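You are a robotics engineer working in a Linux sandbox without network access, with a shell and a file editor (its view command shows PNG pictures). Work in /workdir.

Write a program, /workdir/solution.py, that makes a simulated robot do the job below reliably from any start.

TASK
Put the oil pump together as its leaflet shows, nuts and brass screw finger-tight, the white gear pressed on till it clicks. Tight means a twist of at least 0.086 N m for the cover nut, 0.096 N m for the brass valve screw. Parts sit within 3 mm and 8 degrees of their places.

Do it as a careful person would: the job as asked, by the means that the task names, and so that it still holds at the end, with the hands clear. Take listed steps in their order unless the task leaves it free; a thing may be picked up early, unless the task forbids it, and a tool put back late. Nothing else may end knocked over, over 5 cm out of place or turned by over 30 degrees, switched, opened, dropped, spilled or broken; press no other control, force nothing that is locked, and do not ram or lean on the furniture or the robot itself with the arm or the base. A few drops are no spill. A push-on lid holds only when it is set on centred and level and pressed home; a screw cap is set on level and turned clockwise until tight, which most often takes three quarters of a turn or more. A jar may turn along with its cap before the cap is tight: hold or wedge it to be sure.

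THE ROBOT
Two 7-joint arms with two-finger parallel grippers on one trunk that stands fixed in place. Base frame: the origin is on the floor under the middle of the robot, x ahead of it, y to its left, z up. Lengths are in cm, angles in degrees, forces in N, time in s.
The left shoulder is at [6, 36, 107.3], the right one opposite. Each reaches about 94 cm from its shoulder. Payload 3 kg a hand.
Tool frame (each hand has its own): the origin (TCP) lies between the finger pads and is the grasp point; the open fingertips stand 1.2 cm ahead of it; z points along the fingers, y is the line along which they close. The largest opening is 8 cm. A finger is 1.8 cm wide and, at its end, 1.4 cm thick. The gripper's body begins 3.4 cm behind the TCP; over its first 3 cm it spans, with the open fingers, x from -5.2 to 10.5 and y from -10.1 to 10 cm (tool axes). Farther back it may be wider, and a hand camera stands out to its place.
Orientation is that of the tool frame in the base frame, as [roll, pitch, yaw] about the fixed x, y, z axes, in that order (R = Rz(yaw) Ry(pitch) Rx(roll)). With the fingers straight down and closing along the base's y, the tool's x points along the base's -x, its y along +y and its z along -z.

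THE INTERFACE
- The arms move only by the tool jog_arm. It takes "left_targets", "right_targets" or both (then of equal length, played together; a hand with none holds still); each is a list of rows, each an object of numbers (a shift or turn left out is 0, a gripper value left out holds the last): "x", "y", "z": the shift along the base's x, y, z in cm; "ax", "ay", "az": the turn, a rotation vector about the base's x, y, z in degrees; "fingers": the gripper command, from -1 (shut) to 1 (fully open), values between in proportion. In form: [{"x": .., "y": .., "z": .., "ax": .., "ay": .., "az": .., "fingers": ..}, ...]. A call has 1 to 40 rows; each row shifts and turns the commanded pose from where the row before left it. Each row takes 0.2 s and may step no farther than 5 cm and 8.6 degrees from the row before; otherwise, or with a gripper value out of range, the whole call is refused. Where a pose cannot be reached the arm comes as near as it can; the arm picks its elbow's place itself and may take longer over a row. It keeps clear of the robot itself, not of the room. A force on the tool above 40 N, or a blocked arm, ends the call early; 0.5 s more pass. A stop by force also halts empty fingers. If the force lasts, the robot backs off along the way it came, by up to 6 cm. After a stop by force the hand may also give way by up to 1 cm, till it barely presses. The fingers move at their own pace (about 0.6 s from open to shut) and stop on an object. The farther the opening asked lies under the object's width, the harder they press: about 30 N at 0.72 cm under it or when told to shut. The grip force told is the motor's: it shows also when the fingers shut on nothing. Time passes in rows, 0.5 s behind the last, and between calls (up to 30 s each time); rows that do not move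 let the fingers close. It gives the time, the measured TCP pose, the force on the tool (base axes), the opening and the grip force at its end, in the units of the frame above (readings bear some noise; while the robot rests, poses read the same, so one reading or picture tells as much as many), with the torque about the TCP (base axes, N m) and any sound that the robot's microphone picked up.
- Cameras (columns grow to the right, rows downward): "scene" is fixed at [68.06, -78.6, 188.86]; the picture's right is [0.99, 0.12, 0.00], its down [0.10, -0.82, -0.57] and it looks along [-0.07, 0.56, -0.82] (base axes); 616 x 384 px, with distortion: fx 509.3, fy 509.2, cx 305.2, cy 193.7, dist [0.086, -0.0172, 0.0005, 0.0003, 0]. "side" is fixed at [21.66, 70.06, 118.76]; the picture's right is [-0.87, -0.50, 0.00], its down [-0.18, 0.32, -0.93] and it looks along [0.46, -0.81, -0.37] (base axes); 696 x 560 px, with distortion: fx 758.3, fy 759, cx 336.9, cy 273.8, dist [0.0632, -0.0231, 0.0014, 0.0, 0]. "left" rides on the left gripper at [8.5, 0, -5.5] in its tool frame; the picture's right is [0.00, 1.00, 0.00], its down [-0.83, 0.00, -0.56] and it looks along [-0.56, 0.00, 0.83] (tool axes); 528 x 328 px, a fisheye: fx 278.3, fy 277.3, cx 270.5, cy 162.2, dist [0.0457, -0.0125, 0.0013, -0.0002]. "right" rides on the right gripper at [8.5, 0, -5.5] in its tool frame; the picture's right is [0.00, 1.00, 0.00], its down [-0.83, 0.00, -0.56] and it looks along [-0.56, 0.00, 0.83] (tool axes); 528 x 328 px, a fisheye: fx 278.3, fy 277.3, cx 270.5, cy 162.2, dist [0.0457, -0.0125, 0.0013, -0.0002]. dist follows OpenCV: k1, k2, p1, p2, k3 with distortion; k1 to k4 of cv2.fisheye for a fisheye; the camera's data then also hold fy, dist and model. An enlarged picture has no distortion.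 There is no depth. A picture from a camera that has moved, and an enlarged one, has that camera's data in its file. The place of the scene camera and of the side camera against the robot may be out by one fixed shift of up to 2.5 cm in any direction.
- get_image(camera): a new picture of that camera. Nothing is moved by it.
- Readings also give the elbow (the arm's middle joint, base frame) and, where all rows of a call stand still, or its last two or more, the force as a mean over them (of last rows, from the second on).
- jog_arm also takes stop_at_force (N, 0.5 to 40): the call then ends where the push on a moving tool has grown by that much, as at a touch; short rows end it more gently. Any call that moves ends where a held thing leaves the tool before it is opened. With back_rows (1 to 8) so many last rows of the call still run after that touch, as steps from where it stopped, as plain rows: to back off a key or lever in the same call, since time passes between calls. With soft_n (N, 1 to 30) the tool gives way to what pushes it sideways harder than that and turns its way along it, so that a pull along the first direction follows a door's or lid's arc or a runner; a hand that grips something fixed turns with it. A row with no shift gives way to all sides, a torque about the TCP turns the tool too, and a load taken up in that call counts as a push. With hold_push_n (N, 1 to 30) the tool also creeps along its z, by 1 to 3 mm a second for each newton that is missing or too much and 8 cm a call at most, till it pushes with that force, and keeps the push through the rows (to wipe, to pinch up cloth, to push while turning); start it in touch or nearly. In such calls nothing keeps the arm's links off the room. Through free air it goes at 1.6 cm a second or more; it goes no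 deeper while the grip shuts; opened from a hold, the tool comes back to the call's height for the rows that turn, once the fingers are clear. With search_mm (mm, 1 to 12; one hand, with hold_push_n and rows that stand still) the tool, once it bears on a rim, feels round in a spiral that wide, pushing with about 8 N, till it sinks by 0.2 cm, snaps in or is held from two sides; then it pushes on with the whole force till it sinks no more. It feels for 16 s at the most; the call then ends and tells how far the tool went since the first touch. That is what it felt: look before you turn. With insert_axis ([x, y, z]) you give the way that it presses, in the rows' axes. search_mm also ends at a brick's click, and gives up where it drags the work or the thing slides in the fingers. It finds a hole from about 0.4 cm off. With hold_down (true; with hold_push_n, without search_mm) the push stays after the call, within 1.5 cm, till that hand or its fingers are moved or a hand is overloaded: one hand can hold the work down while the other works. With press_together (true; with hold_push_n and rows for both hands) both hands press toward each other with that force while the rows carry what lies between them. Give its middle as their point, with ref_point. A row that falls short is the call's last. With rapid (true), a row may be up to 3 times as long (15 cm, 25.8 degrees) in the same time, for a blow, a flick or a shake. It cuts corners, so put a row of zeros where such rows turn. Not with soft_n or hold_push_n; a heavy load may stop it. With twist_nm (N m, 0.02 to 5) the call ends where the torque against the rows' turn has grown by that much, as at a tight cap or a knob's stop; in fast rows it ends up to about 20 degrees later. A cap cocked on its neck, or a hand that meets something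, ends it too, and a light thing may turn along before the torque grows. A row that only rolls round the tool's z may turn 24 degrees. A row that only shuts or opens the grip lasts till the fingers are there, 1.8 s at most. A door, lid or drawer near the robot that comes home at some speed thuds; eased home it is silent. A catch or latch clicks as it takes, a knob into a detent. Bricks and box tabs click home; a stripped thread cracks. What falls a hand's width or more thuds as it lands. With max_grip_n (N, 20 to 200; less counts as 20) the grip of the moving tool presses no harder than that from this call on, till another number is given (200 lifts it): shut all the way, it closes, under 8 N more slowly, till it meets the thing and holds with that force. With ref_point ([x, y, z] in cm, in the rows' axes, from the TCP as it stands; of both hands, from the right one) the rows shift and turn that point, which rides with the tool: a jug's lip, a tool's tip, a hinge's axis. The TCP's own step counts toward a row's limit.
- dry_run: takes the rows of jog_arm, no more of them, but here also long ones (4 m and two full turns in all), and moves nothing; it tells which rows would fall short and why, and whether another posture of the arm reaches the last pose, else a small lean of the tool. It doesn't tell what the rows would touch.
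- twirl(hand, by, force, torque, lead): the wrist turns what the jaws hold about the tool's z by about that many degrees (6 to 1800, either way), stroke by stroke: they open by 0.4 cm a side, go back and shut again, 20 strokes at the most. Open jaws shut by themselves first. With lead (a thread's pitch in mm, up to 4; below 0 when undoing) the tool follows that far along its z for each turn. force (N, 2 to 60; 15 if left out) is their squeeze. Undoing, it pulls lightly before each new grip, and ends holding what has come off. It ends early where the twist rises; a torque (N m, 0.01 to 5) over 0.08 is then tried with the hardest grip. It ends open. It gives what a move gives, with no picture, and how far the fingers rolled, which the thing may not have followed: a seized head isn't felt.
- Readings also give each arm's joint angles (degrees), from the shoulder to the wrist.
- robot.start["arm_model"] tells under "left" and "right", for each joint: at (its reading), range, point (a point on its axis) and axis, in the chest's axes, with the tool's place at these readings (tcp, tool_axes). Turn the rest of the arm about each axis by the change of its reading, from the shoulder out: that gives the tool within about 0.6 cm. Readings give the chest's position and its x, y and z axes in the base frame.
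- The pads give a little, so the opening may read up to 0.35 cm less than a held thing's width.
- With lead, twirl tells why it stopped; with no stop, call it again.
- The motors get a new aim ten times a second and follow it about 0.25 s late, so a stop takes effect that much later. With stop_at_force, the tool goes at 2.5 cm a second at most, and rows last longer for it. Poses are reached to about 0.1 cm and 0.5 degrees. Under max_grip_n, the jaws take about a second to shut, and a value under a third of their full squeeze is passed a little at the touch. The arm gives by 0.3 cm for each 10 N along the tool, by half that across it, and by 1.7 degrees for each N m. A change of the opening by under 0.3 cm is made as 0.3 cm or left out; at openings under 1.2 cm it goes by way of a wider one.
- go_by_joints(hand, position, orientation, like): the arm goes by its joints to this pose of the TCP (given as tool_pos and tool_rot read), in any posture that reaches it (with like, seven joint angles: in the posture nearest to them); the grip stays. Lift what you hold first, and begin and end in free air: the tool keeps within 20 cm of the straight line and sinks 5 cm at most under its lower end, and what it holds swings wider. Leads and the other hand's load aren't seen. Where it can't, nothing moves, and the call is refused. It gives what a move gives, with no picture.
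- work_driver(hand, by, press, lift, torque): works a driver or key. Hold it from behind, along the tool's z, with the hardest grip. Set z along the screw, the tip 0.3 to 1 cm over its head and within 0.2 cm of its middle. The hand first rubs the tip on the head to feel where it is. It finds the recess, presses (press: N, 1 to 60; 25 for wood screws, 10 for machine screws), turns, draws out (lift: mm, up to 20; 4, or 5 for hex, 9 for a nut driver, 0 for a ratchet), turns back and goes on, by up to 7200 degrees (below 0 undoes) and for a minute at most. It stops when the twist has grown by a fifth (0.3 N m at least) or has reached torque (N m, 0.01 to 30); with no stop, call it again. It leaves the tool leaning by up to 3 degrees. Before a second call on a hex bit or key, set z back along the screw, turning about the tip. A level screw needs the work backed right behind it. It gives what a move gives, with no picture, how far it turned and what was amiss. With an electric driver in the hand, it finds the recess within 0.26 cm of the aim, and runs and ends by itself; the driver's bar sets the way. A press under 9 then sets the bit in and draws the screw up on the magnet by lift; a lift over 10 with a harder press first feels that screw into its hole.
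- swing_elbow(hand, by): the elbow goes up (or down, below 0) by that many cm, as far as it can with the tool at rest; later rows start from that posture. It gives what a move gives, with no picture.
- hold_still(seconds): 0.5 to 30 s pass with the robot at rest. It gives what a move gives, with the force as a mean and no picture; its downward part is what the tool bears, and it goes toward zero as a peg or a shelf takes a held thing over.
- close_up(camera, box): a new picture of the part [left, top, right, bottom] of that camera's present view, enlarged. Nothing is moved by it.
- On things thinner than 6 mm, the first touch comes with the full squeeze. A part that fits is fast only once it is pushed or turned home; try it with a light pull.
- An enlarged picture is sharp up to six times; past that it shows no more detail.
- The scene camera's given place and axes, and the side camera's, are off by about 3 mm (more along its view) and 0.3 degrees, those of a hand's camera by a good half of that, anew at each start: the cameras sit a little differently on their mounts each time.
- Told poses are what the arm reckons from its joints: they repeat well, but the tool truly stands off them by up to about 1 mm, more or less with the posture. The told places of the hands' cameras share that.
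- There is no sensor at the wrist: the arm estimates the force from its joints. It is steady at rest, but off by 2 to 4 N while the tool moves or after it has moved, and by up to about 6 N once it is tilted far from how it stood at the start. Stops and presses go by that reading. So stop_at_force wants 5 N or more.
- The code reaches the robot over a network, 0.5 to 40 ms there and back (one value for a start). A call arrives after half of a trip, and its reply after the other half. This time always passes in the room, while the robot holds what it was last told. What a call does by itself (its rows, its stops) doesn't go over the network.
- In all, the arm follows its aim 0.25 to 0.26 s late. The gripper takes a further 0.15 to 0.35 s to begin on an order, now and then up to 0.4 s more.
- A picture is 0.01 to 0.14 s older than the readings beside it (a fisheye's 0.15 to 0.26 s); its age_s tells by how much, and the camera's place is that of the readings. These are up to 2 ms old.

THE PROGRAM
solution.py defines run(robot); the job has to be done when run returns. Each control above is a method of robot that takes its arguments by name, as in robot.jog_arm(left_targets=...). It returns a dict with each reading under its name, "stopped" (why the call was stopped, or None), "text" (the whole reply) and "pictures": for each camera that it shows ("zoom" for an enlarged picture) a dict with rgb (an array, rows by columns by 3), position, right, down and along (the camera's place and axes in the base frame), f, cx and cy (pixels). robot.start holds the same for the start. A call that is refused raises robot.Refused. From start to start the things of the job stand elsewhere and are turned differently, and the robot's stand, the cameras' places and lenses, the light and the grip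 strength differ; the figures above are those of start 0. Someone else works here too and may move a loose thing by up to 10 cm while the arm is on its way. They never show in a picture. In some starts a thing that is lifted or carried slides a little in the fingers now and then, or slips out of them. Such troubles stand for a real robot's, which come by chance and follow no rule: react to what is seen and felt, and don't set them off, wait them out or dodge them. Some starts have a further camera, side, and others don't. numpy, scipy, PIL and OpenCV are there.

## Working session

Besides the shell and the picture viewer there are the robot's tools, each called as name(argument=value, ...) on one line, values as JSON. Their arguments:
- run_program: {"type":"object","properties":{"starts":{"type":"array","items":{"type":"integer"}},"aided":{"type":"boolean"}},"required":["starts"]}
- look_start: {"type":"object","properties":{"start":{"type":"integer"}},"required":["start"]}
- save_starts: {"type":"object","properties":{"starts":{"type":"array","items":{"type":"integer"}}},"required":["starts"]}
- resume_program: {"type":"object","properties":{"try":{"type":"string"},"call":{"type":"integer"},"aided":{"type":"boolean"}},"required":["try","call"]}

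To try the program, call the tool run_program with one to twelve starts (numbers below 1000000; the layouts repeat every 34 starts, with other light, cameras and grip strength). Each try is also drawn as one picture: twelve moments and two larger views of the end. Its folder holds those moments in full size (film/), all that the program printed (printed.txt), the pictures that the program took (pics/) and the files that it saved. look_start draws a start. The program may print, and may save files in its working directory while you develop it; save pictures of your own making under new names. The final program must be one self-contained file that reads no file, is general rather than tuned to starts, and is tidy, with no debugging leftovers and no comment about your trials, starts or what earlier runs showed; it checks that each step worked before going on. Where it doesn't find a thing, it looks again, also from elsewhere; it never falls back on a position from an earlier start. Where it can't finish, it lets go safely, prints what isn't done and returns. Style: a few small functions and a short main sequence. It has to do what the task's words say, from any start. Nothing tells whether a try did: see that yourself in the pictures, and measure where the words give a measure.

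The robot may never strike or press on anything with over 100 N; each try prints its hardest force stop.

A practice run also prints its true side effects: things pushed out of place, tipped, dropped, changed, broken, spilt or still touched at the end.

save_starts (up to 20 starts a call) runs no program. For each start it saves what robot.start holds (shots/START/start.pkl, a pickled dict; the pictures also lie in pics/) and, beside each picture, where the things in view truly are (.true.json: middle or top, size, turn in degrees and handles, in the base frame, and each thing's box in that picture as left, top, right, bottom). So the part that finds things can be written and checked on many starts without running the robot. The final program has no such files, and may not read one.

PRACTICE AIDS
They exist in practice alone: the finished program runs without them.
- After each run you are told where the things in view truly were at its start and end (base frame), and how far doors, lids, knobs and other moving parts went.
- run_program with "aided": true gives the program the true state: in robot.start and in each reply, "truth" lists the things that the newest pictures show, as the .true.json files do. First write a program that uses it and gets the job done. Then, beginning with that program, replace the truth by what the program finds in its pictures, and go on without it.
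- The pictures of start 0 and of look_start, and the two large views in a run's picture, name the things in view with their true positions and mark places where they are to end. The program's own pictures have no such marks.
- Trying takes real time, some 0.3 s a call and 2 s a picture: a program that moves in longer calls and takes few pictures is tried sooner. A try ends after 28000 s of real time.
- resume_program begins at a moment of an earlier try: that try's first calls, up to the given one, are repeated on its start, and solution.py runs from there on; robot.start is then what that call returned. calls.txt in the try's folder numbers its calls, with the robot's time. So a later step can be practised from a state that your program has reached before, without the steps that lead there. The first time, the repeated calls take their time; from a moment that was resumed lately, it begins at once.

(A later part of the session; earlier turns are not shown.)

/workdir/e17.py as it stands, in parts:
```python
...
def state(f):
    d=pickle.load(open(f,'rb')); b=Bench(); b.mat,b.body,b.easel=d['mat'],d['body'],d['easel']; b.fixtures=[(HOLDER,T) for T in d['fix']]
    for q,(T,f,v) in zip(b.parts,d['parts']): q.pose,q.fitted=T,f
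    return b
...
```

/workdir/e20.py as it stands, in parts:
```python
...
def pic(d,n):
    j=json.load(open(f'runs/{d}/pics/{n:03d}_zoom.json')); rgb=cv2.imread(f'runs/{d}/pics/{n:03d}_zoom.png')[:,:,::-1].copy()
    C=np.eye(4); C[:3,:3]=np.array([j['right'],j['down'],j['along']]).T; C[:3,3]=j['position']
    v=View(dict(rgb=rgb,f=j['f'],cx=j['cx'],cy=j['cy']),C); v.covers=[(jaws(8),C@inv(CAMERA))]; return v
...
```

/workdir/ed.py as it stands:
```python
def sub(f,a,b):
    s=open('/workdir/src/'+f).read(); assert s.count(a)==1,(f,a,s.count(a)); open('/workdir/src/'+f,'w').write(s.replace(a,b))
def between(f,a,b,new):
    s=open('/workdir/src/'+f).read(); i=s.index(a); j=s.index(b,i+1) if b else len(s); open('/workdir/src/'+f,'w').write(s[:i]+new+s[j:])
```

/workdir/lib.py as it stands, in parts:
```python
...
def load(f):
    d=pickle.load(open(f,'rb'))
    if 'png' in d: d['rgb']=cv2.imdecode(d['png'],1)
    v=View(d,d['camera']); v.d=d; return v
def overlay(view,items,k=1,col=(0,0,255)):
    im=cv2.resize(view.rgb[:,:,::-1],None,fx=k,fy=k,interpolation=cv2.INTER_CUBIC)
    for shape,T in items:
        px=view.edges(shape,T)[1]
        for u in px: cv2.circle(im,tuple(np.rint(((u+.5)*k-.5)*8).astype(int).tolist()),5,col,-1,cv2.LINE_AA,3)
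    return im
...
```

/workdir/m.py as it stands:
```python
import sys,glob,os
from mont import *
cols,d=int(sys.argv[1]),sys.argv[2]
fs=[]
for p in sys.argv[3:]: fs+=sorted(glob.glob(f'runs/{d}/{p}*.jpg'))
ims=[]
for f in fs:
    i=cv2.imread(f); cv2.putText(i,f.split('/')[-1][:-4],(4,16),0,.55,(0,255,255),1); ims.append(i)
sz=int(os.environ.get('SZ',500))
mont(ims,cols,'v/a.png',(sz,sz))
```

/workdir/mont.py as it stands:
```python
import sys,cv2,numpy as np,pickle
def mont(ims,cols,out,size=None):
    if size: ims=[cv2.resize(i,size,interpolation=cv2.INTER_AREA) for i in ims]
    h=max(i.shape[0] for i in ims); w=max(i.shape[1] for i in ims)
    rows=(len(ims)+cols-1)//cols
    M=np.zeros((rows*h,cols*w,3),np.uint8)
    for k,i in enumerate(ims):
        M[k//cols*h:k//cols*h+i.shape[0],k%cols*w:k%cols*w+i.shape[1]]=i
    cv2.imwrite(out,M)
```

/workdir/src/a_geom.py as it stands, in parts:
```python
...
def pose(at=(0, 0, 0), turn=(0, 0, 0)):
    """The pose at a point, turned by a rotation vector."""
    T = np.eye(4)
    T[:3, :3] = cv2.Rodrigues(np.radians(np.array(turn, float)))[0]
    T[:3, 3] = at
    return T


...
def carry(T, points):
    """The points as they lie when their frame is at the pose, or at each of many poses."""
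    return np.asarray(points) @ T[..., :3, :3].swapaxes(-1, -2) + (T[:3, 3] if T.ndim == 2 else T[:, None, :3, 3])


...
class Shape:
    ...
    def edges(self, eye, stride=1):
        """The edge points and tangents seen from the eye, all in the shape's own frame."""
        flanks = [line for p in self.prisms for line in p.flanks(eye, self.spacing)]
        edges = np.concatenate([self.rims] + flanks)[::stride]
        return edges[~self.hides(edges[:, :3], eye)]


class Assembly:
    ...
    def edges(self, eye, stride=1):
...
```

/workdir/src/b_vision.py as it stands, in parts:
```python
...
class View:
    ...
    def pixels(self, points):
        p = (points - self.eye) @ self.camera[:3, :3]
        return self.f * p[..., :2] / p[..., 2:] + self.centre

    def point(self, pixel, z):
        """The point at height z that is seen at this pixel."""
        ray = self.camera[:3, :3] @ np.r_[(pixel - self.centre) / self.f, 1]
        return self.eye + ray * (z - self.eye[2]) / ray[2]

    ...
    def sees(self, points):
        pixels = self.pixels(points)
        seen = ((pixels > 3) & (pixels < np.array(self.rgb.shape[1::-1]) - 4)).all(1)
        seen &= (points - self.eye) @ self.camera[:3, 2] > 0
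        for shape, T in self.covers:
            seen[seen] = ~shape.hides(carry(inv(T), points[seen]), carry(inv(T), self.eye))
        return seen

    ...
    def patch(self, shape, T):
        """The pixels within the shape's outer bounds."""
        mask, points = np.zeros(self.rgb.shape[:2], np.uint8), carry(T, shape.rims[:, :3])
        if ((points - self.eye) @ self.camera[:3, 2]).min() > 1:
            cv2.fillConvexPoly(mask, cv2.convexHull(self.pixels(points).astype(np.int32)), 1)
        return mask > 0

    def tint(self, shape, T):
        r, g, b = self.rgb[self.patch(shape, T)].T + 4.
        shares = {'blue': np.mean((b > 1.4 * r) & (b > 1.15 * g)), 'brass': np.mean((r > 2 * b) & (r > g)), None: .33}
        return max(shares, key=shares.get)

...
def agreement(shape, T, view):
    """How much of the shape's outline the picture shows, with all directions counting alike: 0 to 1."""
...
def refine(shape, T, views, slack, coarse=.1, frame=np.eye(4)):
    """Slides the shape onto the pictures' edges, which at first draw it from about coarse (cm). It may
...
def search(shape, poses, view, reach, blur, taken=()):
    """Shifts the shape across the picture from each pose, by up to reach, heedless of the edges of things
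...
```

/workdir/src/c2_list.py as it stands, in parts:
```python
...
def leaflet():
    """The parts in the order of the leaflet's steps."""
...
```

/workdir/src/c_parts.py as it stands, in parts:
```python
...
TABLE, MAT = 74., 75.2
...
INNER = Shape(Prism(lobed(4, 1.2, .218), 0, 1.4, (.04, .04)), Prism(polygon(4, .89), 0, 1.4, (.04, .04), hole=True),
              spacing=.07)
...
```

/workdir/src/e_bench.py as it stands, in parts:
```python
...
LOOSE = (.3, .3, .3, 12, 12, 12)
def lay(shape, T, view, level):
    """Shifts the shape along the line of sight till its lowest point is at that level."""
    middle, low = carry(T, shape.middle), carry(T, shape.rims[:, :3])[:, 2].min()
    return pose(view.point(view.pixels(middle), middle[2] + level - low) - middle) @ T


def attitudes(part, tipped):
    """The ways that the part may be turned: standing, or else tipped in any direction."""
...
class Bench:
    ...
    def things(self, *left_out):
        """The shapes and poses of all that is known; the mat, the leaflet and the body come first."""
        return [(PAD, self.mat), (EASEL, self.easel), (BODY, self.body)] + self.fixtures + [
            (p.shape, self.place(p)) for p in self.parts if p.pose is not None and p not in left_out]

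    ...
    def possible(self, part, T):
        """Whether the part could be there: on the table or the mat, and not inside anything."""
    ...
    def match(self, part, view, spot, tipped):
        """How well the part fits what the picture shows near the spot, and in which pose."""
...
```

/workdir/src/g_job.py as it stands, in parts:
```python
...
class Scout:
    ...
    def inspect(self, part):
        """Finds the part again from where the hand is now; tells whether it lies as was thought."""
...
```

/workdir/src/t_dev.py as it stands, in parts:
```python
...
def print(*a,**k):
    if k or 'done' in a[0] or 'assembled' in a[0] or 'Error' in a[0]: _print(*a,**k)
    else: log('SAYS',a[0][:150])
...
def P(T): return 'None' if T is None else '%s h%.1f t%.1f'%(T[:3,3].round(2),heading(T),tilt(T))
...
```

```bash
cd /workdir; grep -v "watch\|found\|inspect\|grasped\|mount\|measure\|free " runs/024_start14/log.txt | cut -c1-200
```

```text
#12 t8 r6  ==== step 0 outer rotor tries 0
#14 t13 r10    locate True [67.62 -4.93 75.2 ] h0.2 t0.1 [70.62 -4.14 75.2 ] h-0.4 t0.2 [78.77 -8.99 74.02] h1.2 t0.1
#17 t17 r12    adjust [67.46 -4.92 75.2 ] h0.1 t0.1 [78.68 -8.89 74.02] h1.3 t0.1
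#18 t17 r13   overview [70.74 -4.13 75.2 ] h0.2 t0.6
#18 t17 r13   survey
#79 t80 r125    second drive gear [ 61.93 -37.46  74.76] h-132.7 t18.0 > [ 61.92 -37.45  74.78] h-132.7 t17.8 0.76
#81 t114 r173    second outer rotor [ 89.48 -49.29  76.1 ] h-97.6 t88.3 > [ 89.64 -49.34  76.37] h-97.0 t88.6 0.06
#81 t114 r173    second outer rotor [ 89.94 -28.72  76.31] h-59.3 t100.2 > [ 89.94 -28.72  76.31] h-59.3 t100.2 0.00
#83 t120 r175    second outer rotor [58.31 -8.7  77.27] h-6.7 t81.7 > [58.39 -8.45 76.7 ] h-3.9 t81.7 0.10
#128 t147 r234    second outer rotor [ 90.2  -29.81  76.1 ] h90.9 t88.1 > [ 90.2  -29.81  76.1 ] h90.9 t88.1 0.00
#128 t147 r234   TROUBLE in fit the outer rotor is not in sight
#128 t147 r234  SAYS outer rotor: the outer rotor is not in sight
#128 t147 r234  RECOVER None 7.99
#130 t180 r240  ==== step 0 outer rotor tries 1
#132 t186 r243    locate True [67.61 -5.08 75.2 ] h0.2 t0.1 [70.61 -4.25 75.21] h-0.7 t0.2 [78.78 -9.16 74.02] h1.3 t0.1
#136 t199 r247    adjust [67.49 -5.08 75.2 ] h0.1 t0.1 [78.72 -8.89 74.02] h1.3 t0.1
#137 t199 r248   overview [70.71 -4.13 75.2 ] h0.1 t0.2
#137 t199 r248   survey
#200 t262 r338    second drive gear [ 61.97 -37.44  74.76] h-102.8 t18.2 > [ 61.97 -37.49  74.73] h-102.7 t17.7 0.64
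#203 t302 r395    second outer rotor [79.21 20.13 74.63] h74.2 t18.4 > [79.21 20.13 74.61] h74.2 t18.3 0.65
#206 t306 r397    second outer rotor [79.15 20.12 74.63] h74.1 t18.3 > [79.18 20.11 74.63] h74.3 t18.5 0.56
#208 t307 r399    second outer rotor [79.14 20.12 74.63] h73.9 t18.4 > [79.16 20.11 74.63] h74.2 t18.5 0.59
#208 t307 r402    plan 6.8 left direct w4.2 [79.49 20.3  76.58] y-24 l8 > [70.43 -3.6  79.76] y-46 l20 margin 7
#224 t334 r419    lower 0.70 short -0.04 foot [0.   0.23 3.55] h54.0 t0.1 [1.0, 1.2, 0.2]
#226 t336 r421  ==== step 1 inner rotor tries 0
#226 t336 r421    plan 4.3 left direct w2.3 [69.52 12.3  76.97] y81 l0 > [70.75 -4.23 79.57] y-45 l0 margin 7
#229 t342 r427  SAYS inner rotor: the inner rotor is not where it was
#229 t342 r427  RECOVER None 3.0
#231 t349 r428  ==== step 1 inner rotor tries 1
#233 t354 r432    locate True [67.69 -5.16 75.2 ] h0.2 t0.1 [70.68 -4.31 75.2 ] h-0.4 t0.2 [78.84 -9.29 74.02] h1.4 t0.1
#237 t368 r437    adjust [67.48 -5.16 75.2 ] h0.1 t0.1 [78.73 -8.92 74.02] h1.3 t0.1
#238 t368 r438   overview [70.73 -4.15 75.19] h0.1 t0.1
#238 t368 r438   survey
#296 t432 r540    second drive gear [ 61.94 -37.44  74.76] h-102.8 t18.2 > [ 61.94 -37.45  74.79] h-102.8 t17.9 0.74
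#296 t432 r543    plan 5.0 left direct w2.3 [69.53 12.3  76.97] y81 l0 > [70.73 -4.16 79.59] y-45 l0 margin 7
#300 t446 r552  SAYS inner rotor: the inner rotor is not where it was
#300 t446 r552  RECOVER None 3.0
#302 t455 r554  ==== step 1 inner rotor tries 2
#304 t460 r557    locate True [67.7  -5.07 75.2 ] h0.2 t0.1 [70.68 -4.23 75.21] h0.2 t0.2 [78.87 -9.21 74.03] h1.6 t0.1
#308 t474 r561    adjust [67.48 -5.07 75.2 ] h0.1 t0.1 [78.71 -8.93 74.03] h1.3 t0.1
#309 t474 r562   overview [70.72 -4.14 75.19] h0.1 t0.2
#309 t474 r562   survey
#361 t540 r649    second drive gear [ 61.94 -37.43  74.77] h-102.7 t17.8 > [ 61.9  -37.44  74.84] h-102.7 t18.0 0.69
#361 t540 r652    plan 5.4 left direct w2.3 [69.54 12.31 76.98] y-99 l0 > [70.72 -4.15 79.59] y45 l0 margin 7
#365 t555 r660  SAYS inner rotor: the inner rotor is not where it was
#365 t555 r660  RECOVER None 3.0
#367 t562 r661  ==== step 1 inner rotor tries 3
#369 t566 r665    locate True [67.7  -5.09 75.2 ] h0.2 t0.1 [70.68 -4.26 75.21] h-0.4 t0.2 [78.86 -9.29 74.03] h1.5 t0.1
#373 t580 r669    adjust [67.47 -5.1  75.2 ] h0.0 t0.1 [78.7  -8.95 74.03] h1.3 t0.1
#374 t580 r670   overview [70.75 -4.17 75.2 ] h0.1 t0.6
#374 t580 r670   survey
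#420 t646 r742    second drive gear [ 61.94 -37.45  74.77] h-132.9 t18.1 > [ 61.93 -37.44  74.74] h-132.9 t17.9 0.71
#420 t646 r744    plan 4.8 left direct w2.3 [69.55 12.28 76.97] y-98 l0 > [70.7  -4.18 79.6 ] y45 l1 margin 7
#424 t660 r751  SAYS inner rotor: the inner rotor is not where it was
#424 t660 r751  RECOVER None 2.97
#426 t666 r752  ==== step 1 inner rotor tries 4
#428 t671 r755    locate True [67.68 -5.13 75.2 ] h0.2 t0.1 [70.66 -4.27 75.21] h-0.8 t0.2 [78.9  -9.31 74.03] h1.5 t0.1
#432 t684 r760    adjust [67.48 -5.14 75.2 ] h0.0 t0.1 [78.71 -8.92 74.03] h1.2 t0.1
#433 t684 r760   overview [70.73 -4.15 75.19] h0.1 t0.2
#433 t684 r760   survey
#490 t747 r854    second drive gear [ 61.92 -37.45  74.77] h-72.8 t18.1 > [ 61.94 -37.46  74.73] h-72.7 t17.7 0.77
#490 t747 r857    plan 6.8 left direct w2.3 [69.53 12.12 77.08] y81 l10 > [70.58 -4.02 79.69] y-45 l10 margin 7
#507 t783 r876    lower 0.70 short 0.06 foot [ 0.02 -0.01  3.59] h-90.1 t0.4 [-1.6, 0.9, 0.9]
#509 t785 r878  ==== step 2 shaft tries 0
#509 t785 r879    plan 2.1 left direct w1.0 [72.06 21.55 81.46] y1 l0 > [70.75 -4.21 82.65] y-0 l0 margin 7
#513 t792 r881     adjust [67.4  -5.02 75.2 ] h0.0 t0.1 [78.71 -8.92 74.03] h1.2 t0.1
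#530 t821 r900        ! jog_arm [70.78, -4.14, 82.68] [2.0, 0.5, 1.5] ['stopped in row 29 (left hand): ']
#531 t823 r902        ! jog_arm [70.82, -4.15, 82.68] [1.8, 0.7, 1.7] ['stopped in row 5 (left hand): ']
#531 t823 r902    lower 3.37 short 0.40 foot [0.06 0.02 1.29] h0.0 t0.2 [1.8, 0.7, 1.7]
#533 t825 r904  ==== step 3 cover tries 0
#533 t825 r904    plan 2.7 right direct w2.4 [ 71.97 -23.29  77.32] y13 l0 > [70.73 -4.19 81.36] y-60 l0 margin 7
#537 t840 r909     adjust [67.39 -5.02 75.2 ] h-0.0 t0.1 [78.35 -8.99 74.02] h1.6 t0.1
#553 t866 r928        ! jog_arm [70.76, -4.25, 81.43] [-1.0, 0.9, 0.4] ['stopped in row 22 (right hand): ']
#554 t868 r930    lower 2.63 short 0.25 foot [ 0.06 -0.02  4.01] h0.1 t0.2 [-0.4, 1.6, 2.9]
#556 t870 r933  ==== step 4 cover nut tries 0
#556 t870 r933    plan 4.8 right direct w1.3 [ 61.57 -17.3   76.68] y-29 l0 > [67.11 -4.22 81.58] y10 l0 margin 7
#560 t876 r938  SAYS cover nut: the cover nut is not where it was
#560 t876 r938  RECOVER None 2.05
#562 t882 r939  ==== step 4 cover nut tries 1
#564 t886 r942    locate True [67.54 -4.9  75.2 ] h0.0 t0.1 [70.66 -4.13 75.21] h-0.3 t0.2 [78.83 -8.98 74.01] h1.1 t0.1
#567 t892 r944    adjust [67.44 -4.9  75.2 ] h0.1 t0.0 [79.06 -9.14 74.01] h0.9 t0.1
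#568 t892 r945   overview [70.78 -4.16 75.22] h-0.1 t0.6
#568 t892 r945   survey
#620 t955 r1016    second drive gear [ 61.94 -37.46  74.76] h-102.7 t18.2 > [ 61.94 -37.42  74.89] h-102.7 t18.2 0.68
#620 t955 r1019    plan 5.9 right direct w1.3 [ 74.29 -31.29  76.7 ] y9 l0 > [67.12 -4.18 81.58] y10 l1 margin 7
#623 t962 r1021     adjust [67.52 -4.9  75.2 ] h0.1 t0.0 [79.01 -8.98 74.01] h0.9 t0.1
#638 t985 r1038        ! jog_arm [67.14, -4.2, 82.33] [1.3, -0.2, 0.7] ['stopped in row 10 (right hand): ']
#639 t987 r1040        ! jog_arm [67.14, -4.2, 82.33] [1.3, -0.2, 1.1] ['stopped in row 4 (right hand): ']
#639 t987 r1040    lower 1.01 short 0.30 foot [-3.66 -0.02  5.69] h39.9 t0.3 [1.3, -0.2, 1.1]
#641 t990 r1043    strokes right [-0.   0.   1.5] y0 l0 (np.int64(45), np.int64(-35))
#757 t1227 r1246    TIGHT [-3.6  0.   4.9] h-4.5 t0.0 61 1.39 [0.01, 0.21, -0.09]
#765 t1239 r1252    TIGHT [-3.6  0.   4.9] h-5.2 t0.0 79 1.39 [-0.07, -0.31, -0.01]
#767 t1241 r1255  ==== step 5 cover nut tries 0
#767 t1241 r1256    plan 5.3 right direct w1.3 [ 60.11 -23.83  76.69] y-23 l0 > [74.16 -4.22 81.56] y20 l0 margin 7
#783 t1266 r1272        ! jog_arm [74.14, -4.24, 82.4] [-0.2, -0.2, 0.1] ['stopped in row 8 (right hand): ']
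#784 t1268 r1274        ! jog_arm [74.14, -4.24, 82.4] [1.4, 0.5, -0.8] ['stopped in row 5 (right hand): ']
#784 t1268 r1274    lower 1.01 short 0.38 foot [ 3.58 -0.02  5.65] h50.3 t0.1 [1.4, 0.5, -0.8]
#786 t1272 r1277    strokes right [-0.   0.   1.5] y0 l0 (np.int64(40), np.int64(-40))
#916 t1528 r1491    TIGHT [3.6 0.  4.9] h-7.1 t0.0 61 1.39 [-0.31, -0.15, -0.1]
#921 t1535 r1497    TIGHT [3.6 0.  4.9] h-52.4 t0.0 35 1.39 [-0.2, -0.02, -0.15]
#923 t1537 r1499  ==== step 6 drive gear tries 0
#923 t1537 r1501    plan 3.8 right direct w5.0 [ 61.88 -37.8   76.29] y-43 l15 > [70.79 -4.42 82.68] y-3 l5 margin 7
#940 t1570 r1522    lower 1.70 short 0.23 foot [0.01 0.04 6.2 ] h-59.9 t0.2 [-0.8, 0.0, 2.6]
#950 t1578 r1533       ! jog_arm [71.01, -4.42, 82.73] [-6.0, -4.3, 25.6] ['heard: snap']
#951 t1578 r1534   pressed [0.1  0.   5.98] h-60.0 t0.3
#953 t1581 r1536  ==== step 7 relief plunger tries 0
#953 t1581 r1538    plan 4.3 left direct w1.2 [73.55 29.94 76.2 ] y0 l5 > [70.58 -9.33 78.78] y-53 l5 margin 7
#973 t1622 r1557        ! jog_arm [70.68, -9.42, 83.02] [1.2, 0.8, 2.1] ['stopped in row 7 (left hand): ']
#974 t1623 r1559        ! jog_arm [70.67, -9.44, 82.99] [-2.5, 2.4, 1.8] ['stopped in row 5 (left hand): ']
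#974 t1623 r1559    lower 1.05 short 0.57 foot [ 0.04 -5.03  5.59] h-49.9 t0.1 [-2.5, 2.4, 1.8]
#986 t1639 r1571        ! jog_arm [70.62, -9.48, 83.05] [-0.8, 2.5, 2.4] ['stopped in row 6 (left hand): ']
#987 t1640 r1572        ! jog_arm [70.64, -9.43, 82.91] [-0.2, 1.1, 1.5] ['stopped in row 6 (left hand): ']
#988 t1642 r1574    lower 1.05 short 0.03 foot [ 0.07 -5.07  5.07] h-49.9 t0.2 [-2.6, 1.4, 1.3]
#990 t1645 r1576  ==== step 8 relief spring tries 0
#990 t1645 r1577    plan 4.6 left direct w1.2 [78.56 26.83 76.19] y1 l5 > [70.59 -9.37 80.58] y-53 l5 margin 7
#993 t1652 r1579     adjust [67.44 -5.   75.2 ] h0.1 t0.0 [79.01 -8.98 74.01] h0.9 t0.1
#1007 t1676 r1596    lower 1.05 short 0.02 foot [ 0.06 -5.1   5.06] h-50.0 t0.5 [0.1, -1.6, 1.3]
#1009 t1678 r1598  ==== step 9 valve screw tries 0
#1009 t1678 r1600    plan 5.1 right direct w1.9 [63.99 16.57 77.39] y20 l5 > [70.61 -9.54 82.65] y77 l5 margin 7
#1027 t1719 r1622        ! jog_arm [70.59, -9.55, 83.07] [0.1, -0.1, 0.2] ['stopped in row 6 (right hand): ']
#1028 t1721 r1623        ! jog_arm [70.59, -9.55, 83.07] [0.3, 0.0, 0.2] ['stopped in row 5 (right hand): ']
#1028 t1721 r1623    lower 0.62 short 0.26 foot [-0.01 -5.03  5.81] h110.0 t0.1 [0.3, 0.0, 0.2]
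#1030 t1725 r1627    strokes right [-0.1   0.    2.18] y0 l5 (np.int64(125), np.int64(45))
#1111 t1905 r1761    TIGHT [ 0.  -5.   5.3] h97.2 t0.0 60 1.98 [-0.2, -0.01, 0.22]
#1116 t1915 r1768    TIGHT [ 0.  -5.   5.3] h88.4 t0.0 31 2.05 [-0.03, -0.33, 0.06]
#1121 t1927 r1772  END
```

View /workdir/runs/024_start14/film.png

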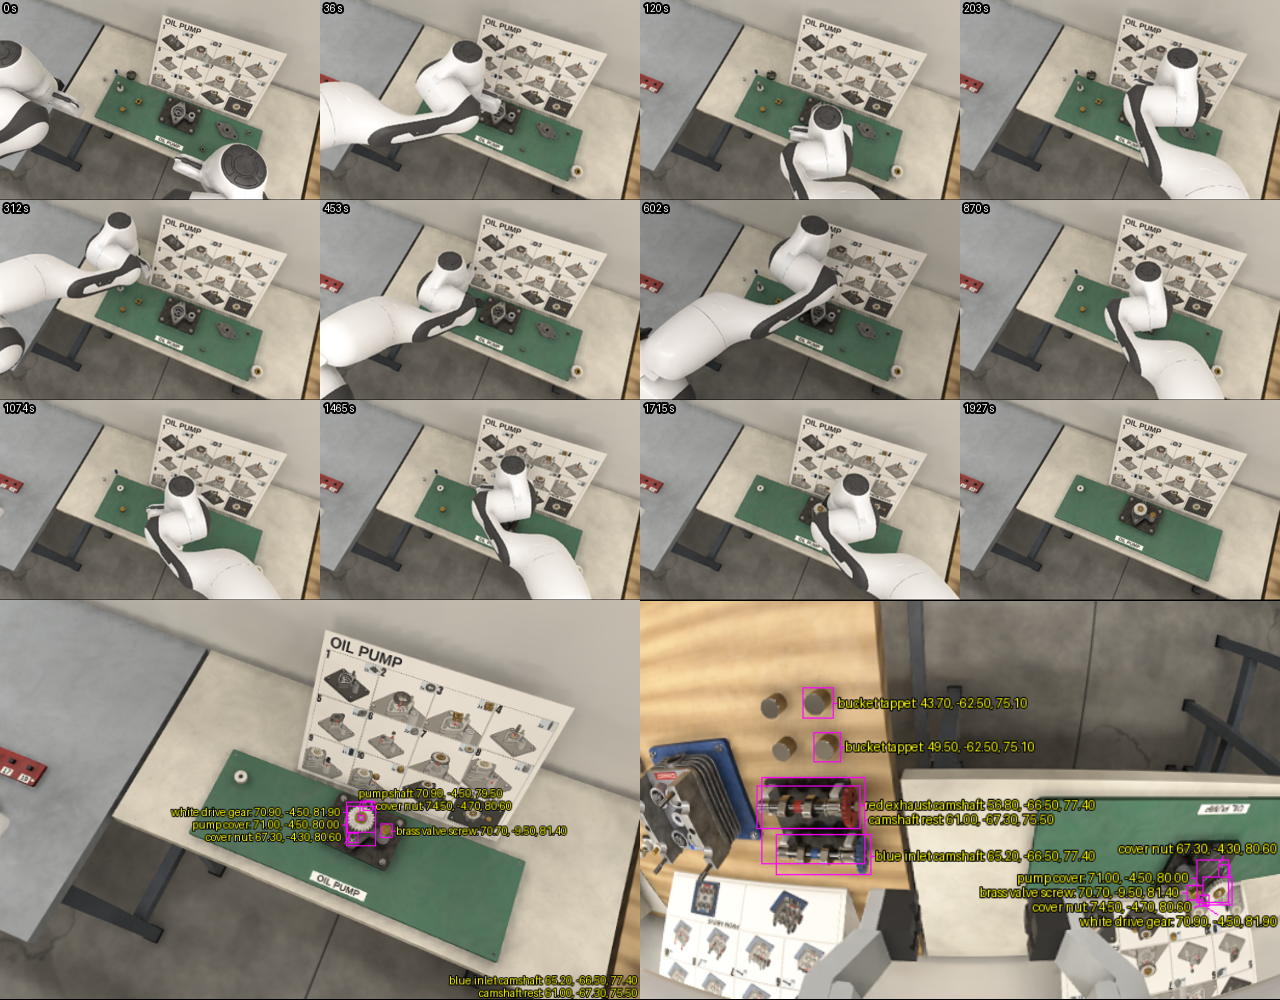

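```bash
cd /workdir && ls runs/024_start14/*trouble*.jpg; grep "found\|inspect" runs/024_start14/log.txt | head -24 | cut -c1-160; SZ=480 python3 m.py 3 024_start14 0229 0300 0365 0424 0494 0493 0560
```

```text
runs/024_start14/0128_25_trouble.jpg
runs/024_start14/0229_52_trouble.jpg
runs/024_start14/0300_69_trouble.jpg
runs/024_start14/0365_86_trouble.jpg
runs/024_start14/0424_103_trouble.jpg
runs/024_start14/0560_138_trouble.jpg
#128 t147 r234   found outer rotor None False
#128 t147 r234   found inner rotor [69.56 12.32 75.17] h36.3 t0.1 0.76
#128 t147 r234   found shaft [72.   21.56 75.21] h90.3 t0.1 0.65
#128 t147 r234   found cover [ 71.98 -23.23  75.14] h73.1 t0.2 0.74
#128 t147 r234   found cover nut [ 61.59 -17.26  75.19] h0.6 t0.1 0.70
#128 t147 r234   found cover nut [ 74.25 -31.3   75.21] h40.2 t0.1 0.69
#128 t147 r234   found drive gear [ 61.92 -37.45  74.78] h-132.7 t17.8 0.78
#128 t147 r234   found relief plunger [73.66 29.95 74.01] h0.4 t0.1 0.64
#128 t147 r234   found relief spring [78.66 26.84 73.98] h1.5 t0.0 0.80
#128 t147 r234   found valve screw [64.11 16.63 75.21] h50.3 t0.1 0.74
#208 t307 r402   found outer rotor [79.21 20.13 74.61] h74.2 t18.3 0.69
#208 t307 r402   found inner rotor [69.52 12.31 75.17] h36.4 t0.1 0.75
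#208 t307 r402   found shaft [72.01 21.58 75.21] h-1.1 t0.3 0.73
#208 t307 r402   found cover [ 71.95 -23.31  75.16] h73.2 t0.2 0.69
#208 t307 r402   found cover nut [ 61.58 -17.33  75.19] h-0.4 t0.1 0.69
#208 t307 r402   found cover nut [ 74.31 -31.3   75.2 ] h38.4 t0.0 0.66
#208 t307 r402   found drive gear [ 61.97 -37.49  74.73] h-102.7 t17.7 0.64
#208 t307 r402   found relief plunger [73.67 29.94 74.01] h0.4 t0.1 0.66
#208 t307 r402   found relief spring [78.67 26.83 73.98] h0.5 t0.1 0.82
#208 t307 r402   found valve screw [64.05 16.58 75.2 ] h49.9 t0.2 0.71
#211 t314 r405    inspect outer rotor [79.17 20.12 74.64] h74.3 t18.6 [-0.047 -0.012  0.038] True 0.66
#229 t342 r427     TROUBLE in inspect the inner rotor is not where it was
#296 t432 r542   found inner rotor [69.53 12.3  75.17] h36.4 t0.1 0.73
#296 t432 r542   found shaft [71.98 21.57 75.21] h88.4 t0.4 0.72
```

View /workdir/v/a.png

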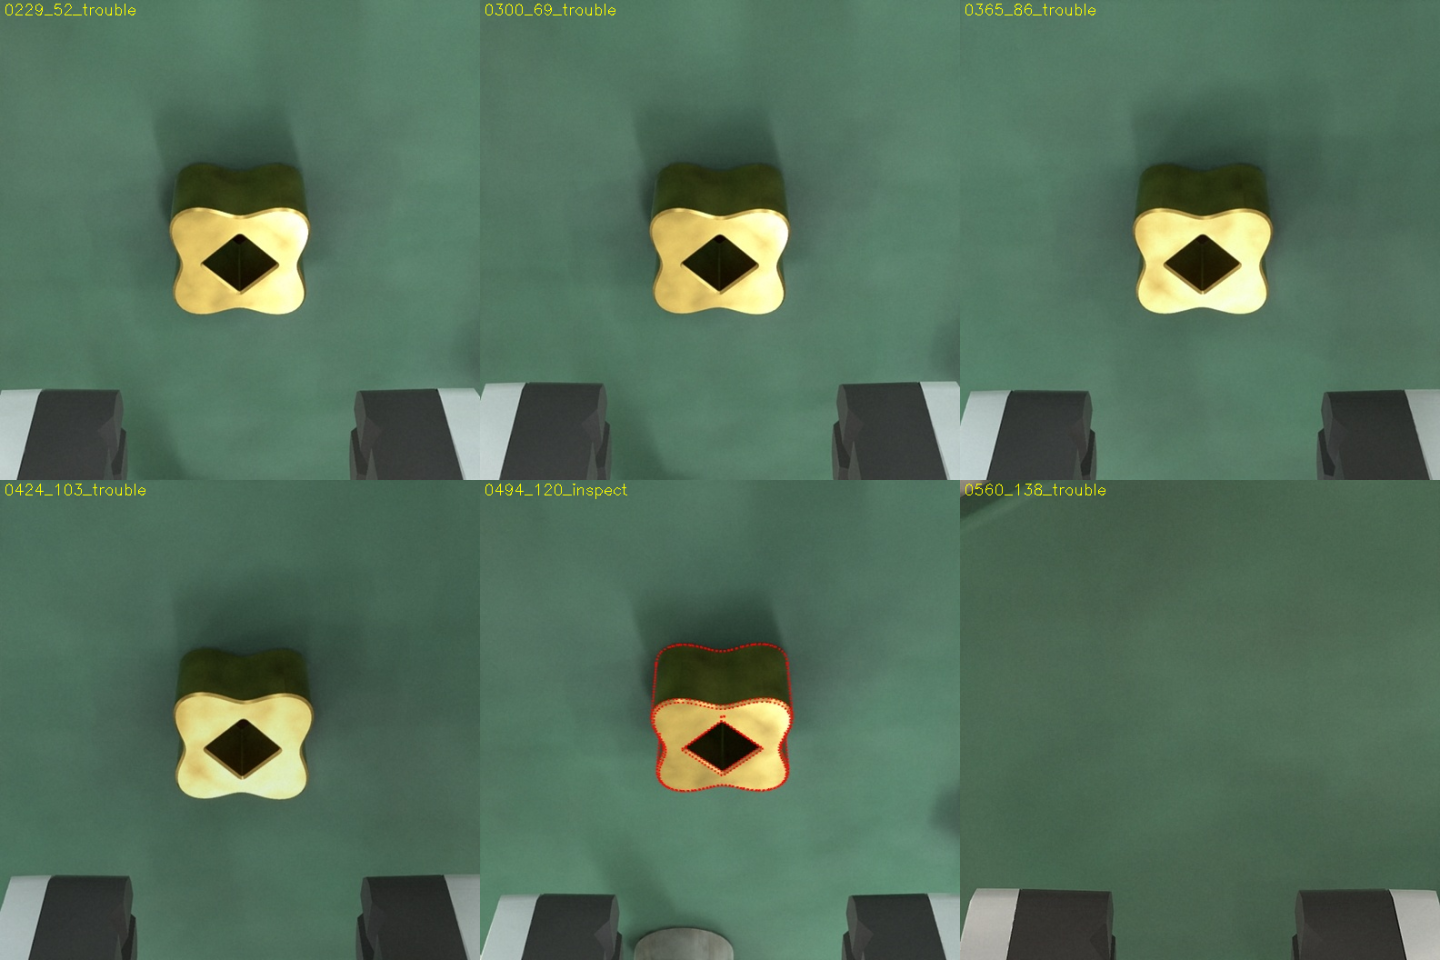

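```bash
cd /workdir && cat lib.py | head -40; cat e17.py | head -30; cat e20.py | head -30
```

```text
import os; os.environ['OMP_NUM_THREADS']='1'; os.environ['OPENBLAS_NUM_THREADS']='1'
import pickle,glob,time,sys
for _p in os.environ.get('SRC','a_geom b_vision c_parts c2_list d_motion e_bench f_plan g_job').split(): exec(open(f'/workdir/src/{_p}.py').read())
np.set_printoptions(precision=3, suppress=True, linewidth=170)
from mont import mont
def load(f):
    d=pickle.load(open(f,'rb'))
    if 'png' in d: d['rgb']=cv2.imdecode(d['png'],1)
    v=View(d,d['camera']); v.d=d; return v
def overlay(view,items,k=1,col=(0,0,255)):
    im=cv2.resize(view.rgb[:,:,::-1],None,fx=k,fy=k,interpolation=cv2.INTER_CUBIC)
    for shape,T in items:
        px=view.edges(shape,T)[1]
        for u in px: cv2.circle(im,tuple(np.rint(((u+.5)*k-.5)*8).astype(int).tolist()),5,col,-1,cv2.LINE_AA,3)
    return im
def P(T): return '%s yaw %.1f tilt %.1f'%(T[:3,3].round(2),heading(T),tilt(T))
def ortho(view,z,x0,x1,y0,y1,k):
    X,Y=np.meshgrid(np.arange(x1,x0,-1/k),np.arange(y1,y0,-1/k),indexing='ij')
    px=view.pixels(np.stack([X,Y,np.full_like(X,z)],-1)).astype(np.float32)
    return cv2.remap(view.rgb[:,:,::-1].copy(),px,None,cv2.INTER_CUBIC)
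from lib import *
def state(f):
    d=pickle.load(open(f,'rb')); b=Bench(); b.mat,b.body,b.easel=d['mat'],d['body'],d['easel']; b.fixtures=[(HOLDER,T) for T in d['fix']]
    for q,(T,f,v) in zip(b.parts,d['parts']): q.pose,q.fitted=T,f
    return b
if __name__=='__main__':
    b=state('runs/019_start4/state_242.pkl'); p=b.parts[3]
    v=load('runs/019_start4/0254_32_trouble.pkl'); v.covers=[(jaws(3.1),v.d['tool'])]+b.things(p)
    spot=carry(p.pose,p.shape.middle)
    print(b.match(p,v,spot,False))
    T=refine(p.shape,p.pose,[v],FLAT,.2); print(P(T),agreement(p.shape,T,v),v.tint(p.shape,T),b.possible(p,T))
    poses = [lay(p.shape, pose(spot) @ R @ pose(-p.shape.middle), v, MAT) for R in attitudes(p, False)]
    for T in search(p.shape, poses, v, 1.5 + .45 * p.shape.size, .24, v.covers[3:])[:4]: print(P(T))
from lib import *
import json
def pic(d,n):
    j=json.load(open(f'runs/{d}/pics/{n:03d}_zoom.json')); rgb=cv2.imread(f'runs/{d}/pics/{n:03d}_zoom.png')[:,:,::-1].copy()
    C=np.eye(4); C[:3,:3]=np.array([j['right'],j['down'],j['along']]).T; C[:3,3]=j['position']
    v=View(dict(rgb=rgb,f=j['f'],cx=j['cx'],cy=j['cy']),C); v.covers=[(jaws(8),C@inv(CAMERA))]; return v
if __name__=='__main__':
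    b=Bench(); b.mat=pose((67.66,-14.95,75.2)); b.body=pose((70.7,-14.2,75.2)); b.easel=pose((78.67,-16.45,74.02))
    ims=[]
    for n,y in ((36,-10),(47,10)):
        v=pic('023_start5',n); v.covers+=b.things(); mid=carry(b.mat,(2,y,0))
        sp=b.spots(v,mid,mid[1]+np.array((-12,12))); print(np.round(sp,1))
        im=overlay(v,[]); c=v.corners(.35*v.scale(mid)); 
        for s in sp: cv2.circle(im,tuple(v.pixels(s).astype(int).tolist()),6,(0,0,255),2)
        ims+=[im,cv2.applyColorMap(np.uint8((c*300).clip(0,255)),cv2.COLORMAP_JET)]
    mont(ims,4,'v/a.png',(480,480))
    for n in (49,54):
      v=pic('023_start5',n); v.covers+=b.things()
      print(b.match(b.parts[9],v,np.array((62,-9.8,75.25)),False)[0])
```

```bash
cd /workdir && cat > e22.py <<'E'
from lib import *
import re,collections
SH={p.name:p.shape for p in leaflet()}
out=collections.defaultdict(list)
for d in sorted(glob.glob('runs/0[12]*')):
    fs=sorted(glob.glob(d+'/*_found.pkl')+glob.glob(d+'/*_inspect.pkl')+glob.glob(d+'/*_second.pkl'))
    for f in fs:
        try: v=load(f); T=v.d['poses'][0]
        except Exception: continue
        if T is None: continue
        sc={n:agreement(s,T,v) for n,s in SH.items()}
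        n=max(sc,key=sc.get)
        if sc[n]<.5: continue
        r,g,b=v.rgb[v.patch(SH[n],T)].T+4.
        out[n].append((np.mean((r>2*b)&(r>g)),np.mean((np.minimum(r,g)>1.5*b)),np.mean((np.minimum(r,g)>1.7*b)),np.mean((np.minimum(r,g)>1.35*b)),np.mean((b > 1.4 * r) & (b > 1.15 * g))))
for n,a in out.items():
    a=np.array(a); print(n,len(a),'min',a.min(0),'max',a.max(0))
T=load('runs/024_start14/0494_120_inspect.pkl').d['poses'][0]
for f in sorted(glob.glob('runs/024_start14/*trouble.pkl'))[1:5]:
    v=load(f); r,g,b=v.rgb[v.patch(INNER,T)].T+4.
    print(agreement(INNER,T,v),np.mean((r>2*b)&(r>g)),np.mean((np.minimum(r,g)>1.5*b)),np.mean((np.minimum(r,g)>1.7*b)),np.mean((np.minimum(r,g)>1.35*b)))
E
python3 e22.py
```

```text
valve screw 14 min [0.651 0.877 0.83  0.905 0.   ] max [0.936 0.983 0.952 0.99  0.   ]
outer rotor 13 min [0. 0. 0. 0. 0.] max [0.001 0.005 0.002 0.023 0.   ]
inner rotor 15 min [0.347 0.696 0.656 0.724 0.   ] max [0.701 0.917 0.892 0.929 0.   ]
shaft 17 min [0. 0. 0. 0. 0.] max [0.    0.    0.    0.    0.022]
cover 16 min [0. 0. 0. 0. 0.] max [0.    0.    0.    0.001 0.   ]
cover nut 34 min [0. 0. 0. 0. 0.] max [0.    0.003 0.002 0.006 0.   ]
drive gear 23 min [0.152 0.169 0.163 0.173 0.   ] max [0.216 0.22  0.213 0.225 0.   ]
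relief plunger 14 min [0. 0. 0. 0. 0.] max [0. 0. 0. 0. 0.]
relief spring 15 min [0.    0.    0.    0.    0.564] max [0.    0.    0.    0.    0.957]
0.5294563950158747 0.31708218671704935 0.7476075081118824 0.636957325337824 0.8276173655891896
0.43738383985526974 0.3211069805865345 0.7688145394465097 0.6438248657579513 0.8430813713341594
0.5232362953239047 0.1640794525121015 0.6712151560674345 0.4440410615923886 0.7745785344683692
0.20527732777692928 0.1590256704666612 0.6621832198802592 0.4344295907487903 0.76445501517264
```

```bash
cd /workdir && python3 - <<'E'
from ed import *
sub('b_vision.py',"""        shares = {'blue': np.mean((b > 1.4 * r) & (b > 1.15 * g)), 'brass': np.mean((r > 2 * b) & (r > g)), None: .33}
""","""        shares = {'blue': np.mean((b > 1.4 * r) & (b > 1.15 * g)), 'brass': np.mean(np.minimum(r, g) > 1.5 * b), None: .36}
""")
E
cat > e23.py <<'E'
from e20 import *
import sys
d=sys.argv[1]; pt=np.array(eval(sys.argv[2])); a,b=int(sys.argv[3]),int(sys.argv[4])
ims=[]
for f in sorted(glob.glob(f'runs/{d}/pics/*_zoom.json')):
    n=int(f.split('/')[-1].split('_')[0])
    if a<=n<=b:
        v=pic(d,n); v.covers=[]
        if v.sees(pt[None])[0]:
            im=v.rgb[:,:,::-1].copy(); cv2.putText(im,str(n),(5,25),0,.9,(0,255,255),2); ims.append(im)
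print(len(ims)); mont(ims[:12],4,'v/a.png',(400,400))
E
ls runs/024_start14/pics | head -5;  ls runs/024_start14/pics | wc -l; python3 e23.py 024_start14 "(79.2,20.1,75.3)" 0 150
```

```text
000_left.json
000_left.png
000_right.json
000_right.png
000_scene.json
978
16
```

View /workdir/v/a.png

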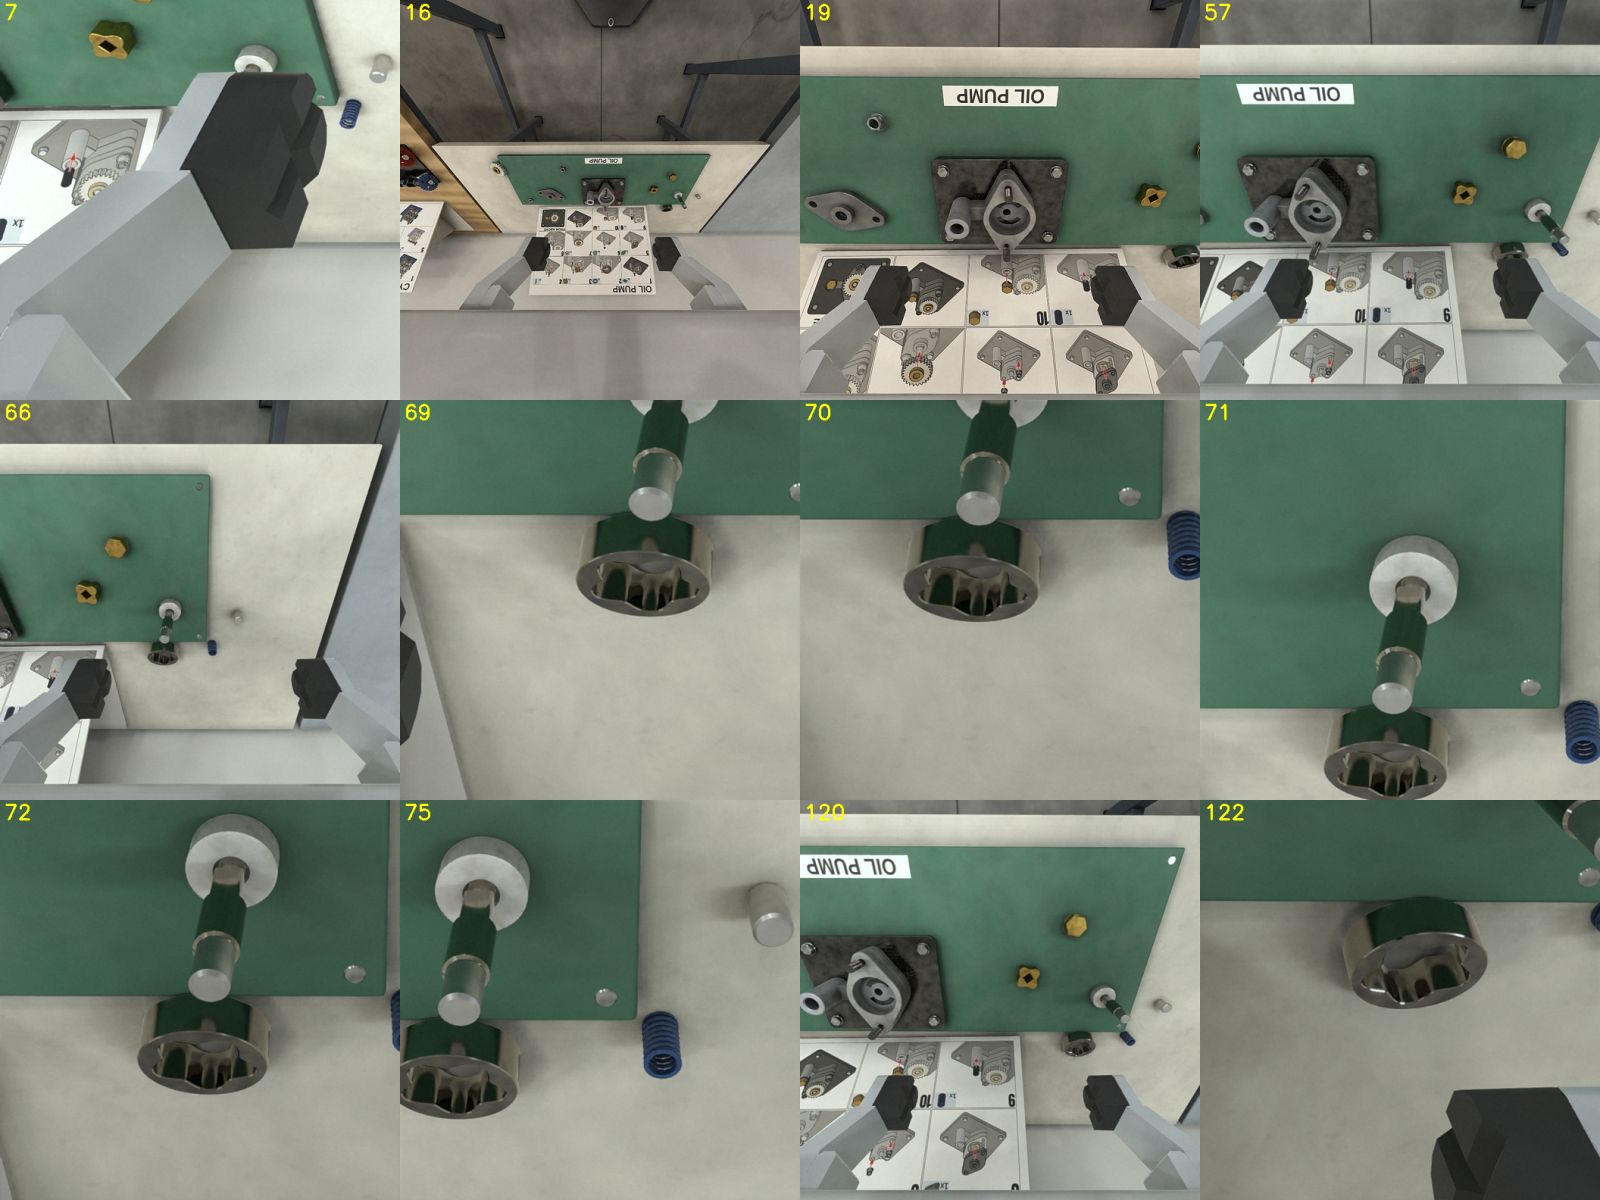

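```bash
cd /workdir && ls runs/024_start14/state*; cat > e24.py <<'E'
from e20 import *
from e17 import state
b=state('runs/024_start14/state_130.pkl'); part=b.parts[0]; shape=part.shape
true=load(glob.glob('runs/024_start14/0211*inspect.pkl')[0]).d['poses'][0]
print(P(true))
ims=[]
for n in (69,70,72,122):
    v=pic('024_start14',n); v.covers+=b.things(part)
    spot=v.point(np.array(v.rgb.shape[1::-1])/2,MAT+.05)
    T=refine(shape,true,[v],LOOSE,.1)
    print(n,spot,'true',agreement(shape,T,v),P(T),b.possible(part,T),v.sees(spot[None]),v.sees(v.edges(shape,T,whole=True)[0]).mean())
    t=time.time(); s,T2=b.match(part,v,spot,True); print(s,T2 is not None and P(T2),time.time()-t)
    blur=.06+.02*shape.size
    poses = [lay(shape, pose(spot) @ R @ pose(-shape.middle), v, MAT) for R in attitudes(part, True)]
    g=search(shape, poses, v, 1.5 + .45 * shape.size, blur, v.covers[3:])
    print(len(poses),[(k,round(np.degrees(np.arccos(abs(G[:3,2]@true[:3,2]))))) for k,G in enumerate(g) if abs(G[:3,2]@true[:3,2])>.97 and np.linalg.norm(v.pixels(carry(G,shape.middle))-v.pixels(carry(true,shape.middle)))<25][:8])
    ims+=[overlay(v,[(shape,T)]),overlay(v,[(shape,g[0])]),overlay(v,[(shape,g[3])])]
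mont(ims,3,'v/a.png',(400,400))
E
python3 e24.py
```

```text
runs/024_start14/state_1009.pkl
runs/024_start14/state_12.pkl
runs/024_start14/state_130.pkl
runs/024_start14/state_226.pkl
runs/024_start14/state_231.pkl
runs/024_start14/state_302.pkl
runs/024_start14/state_367.pkl
runs/024_start14/state_426.pkl
runs/024_start14/state_509.pkl
runs/024_start14/state_533.pkl
runs/024_start14/state_556.pkl
runs/024_start14/state_562.pkl
runs/024_start14/state_767.pkl
runs/024_start14/state_923.pkl
runs/024_start14/state_953.pkl
runs/024_start14/state_990.pkl
[79.17 20.12 74.64] yaw 74.3 tilt 18.6
69 [80.601 18.765 75.25 ] true 0.6411510376439201 [79.22 20.26 74.27] yaw 74.1 tilt 18.3 True [ True] 0.9252782193958664
0.582655459205093 [78.87 20.33 74.62] yaw 1.7 tilt 18.9 4.718013763427734
490 [(0, 4), (1, 4), (2, 4), (6, 4), (9, 4), (10, 11), (11, 11), (12, 11)]
70 [80.391 21.105 75.25 ] true 0.638984698407087 [79.21 20.28 74.29] yaw 74.7 tilt 18.3 True [ True] 0.9255150554675119
0.58032663004691 [78.89 20.34 74.62] yaw 1.9 tilt 18.8 3.9802355766296387
490 [(0, 4), (1, 4), (2, 4), (3, 4), (4, 4), (6, 11), (7, 11), (10, 11)]
72 [77.274 20.315 75.25 ] true 0.6299676139867928 [79.26 20.26 74.24] yaw 74.2 tilt 18.3 True [False] 0.9252782193958664
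0.5728445425295638 [78.88 20.33 74.62] yaw 1.4 tilt 18.9 2.863537549972534
490 [(0, 11), (1, 11), (2, 11), (3, 11), (4, 11), (13, 4), (17, 4), (24, 4)]
122 [81.005 20.148 75.25 ] true 0.6343268893921589 [79.17 20.36 74.32] yaw 74.1 tilt 18.1 True [ True] 0.9310872894333844
0.5944417306979328 [78.94 20.22 74.62] yaw 74.0 tilt 18.6 2.84283447265625
490 [(0, 4), (1, 4), (2, 4), (3, 4), (4, 4), (6, 11), (7, 11), (9, 11)]
```

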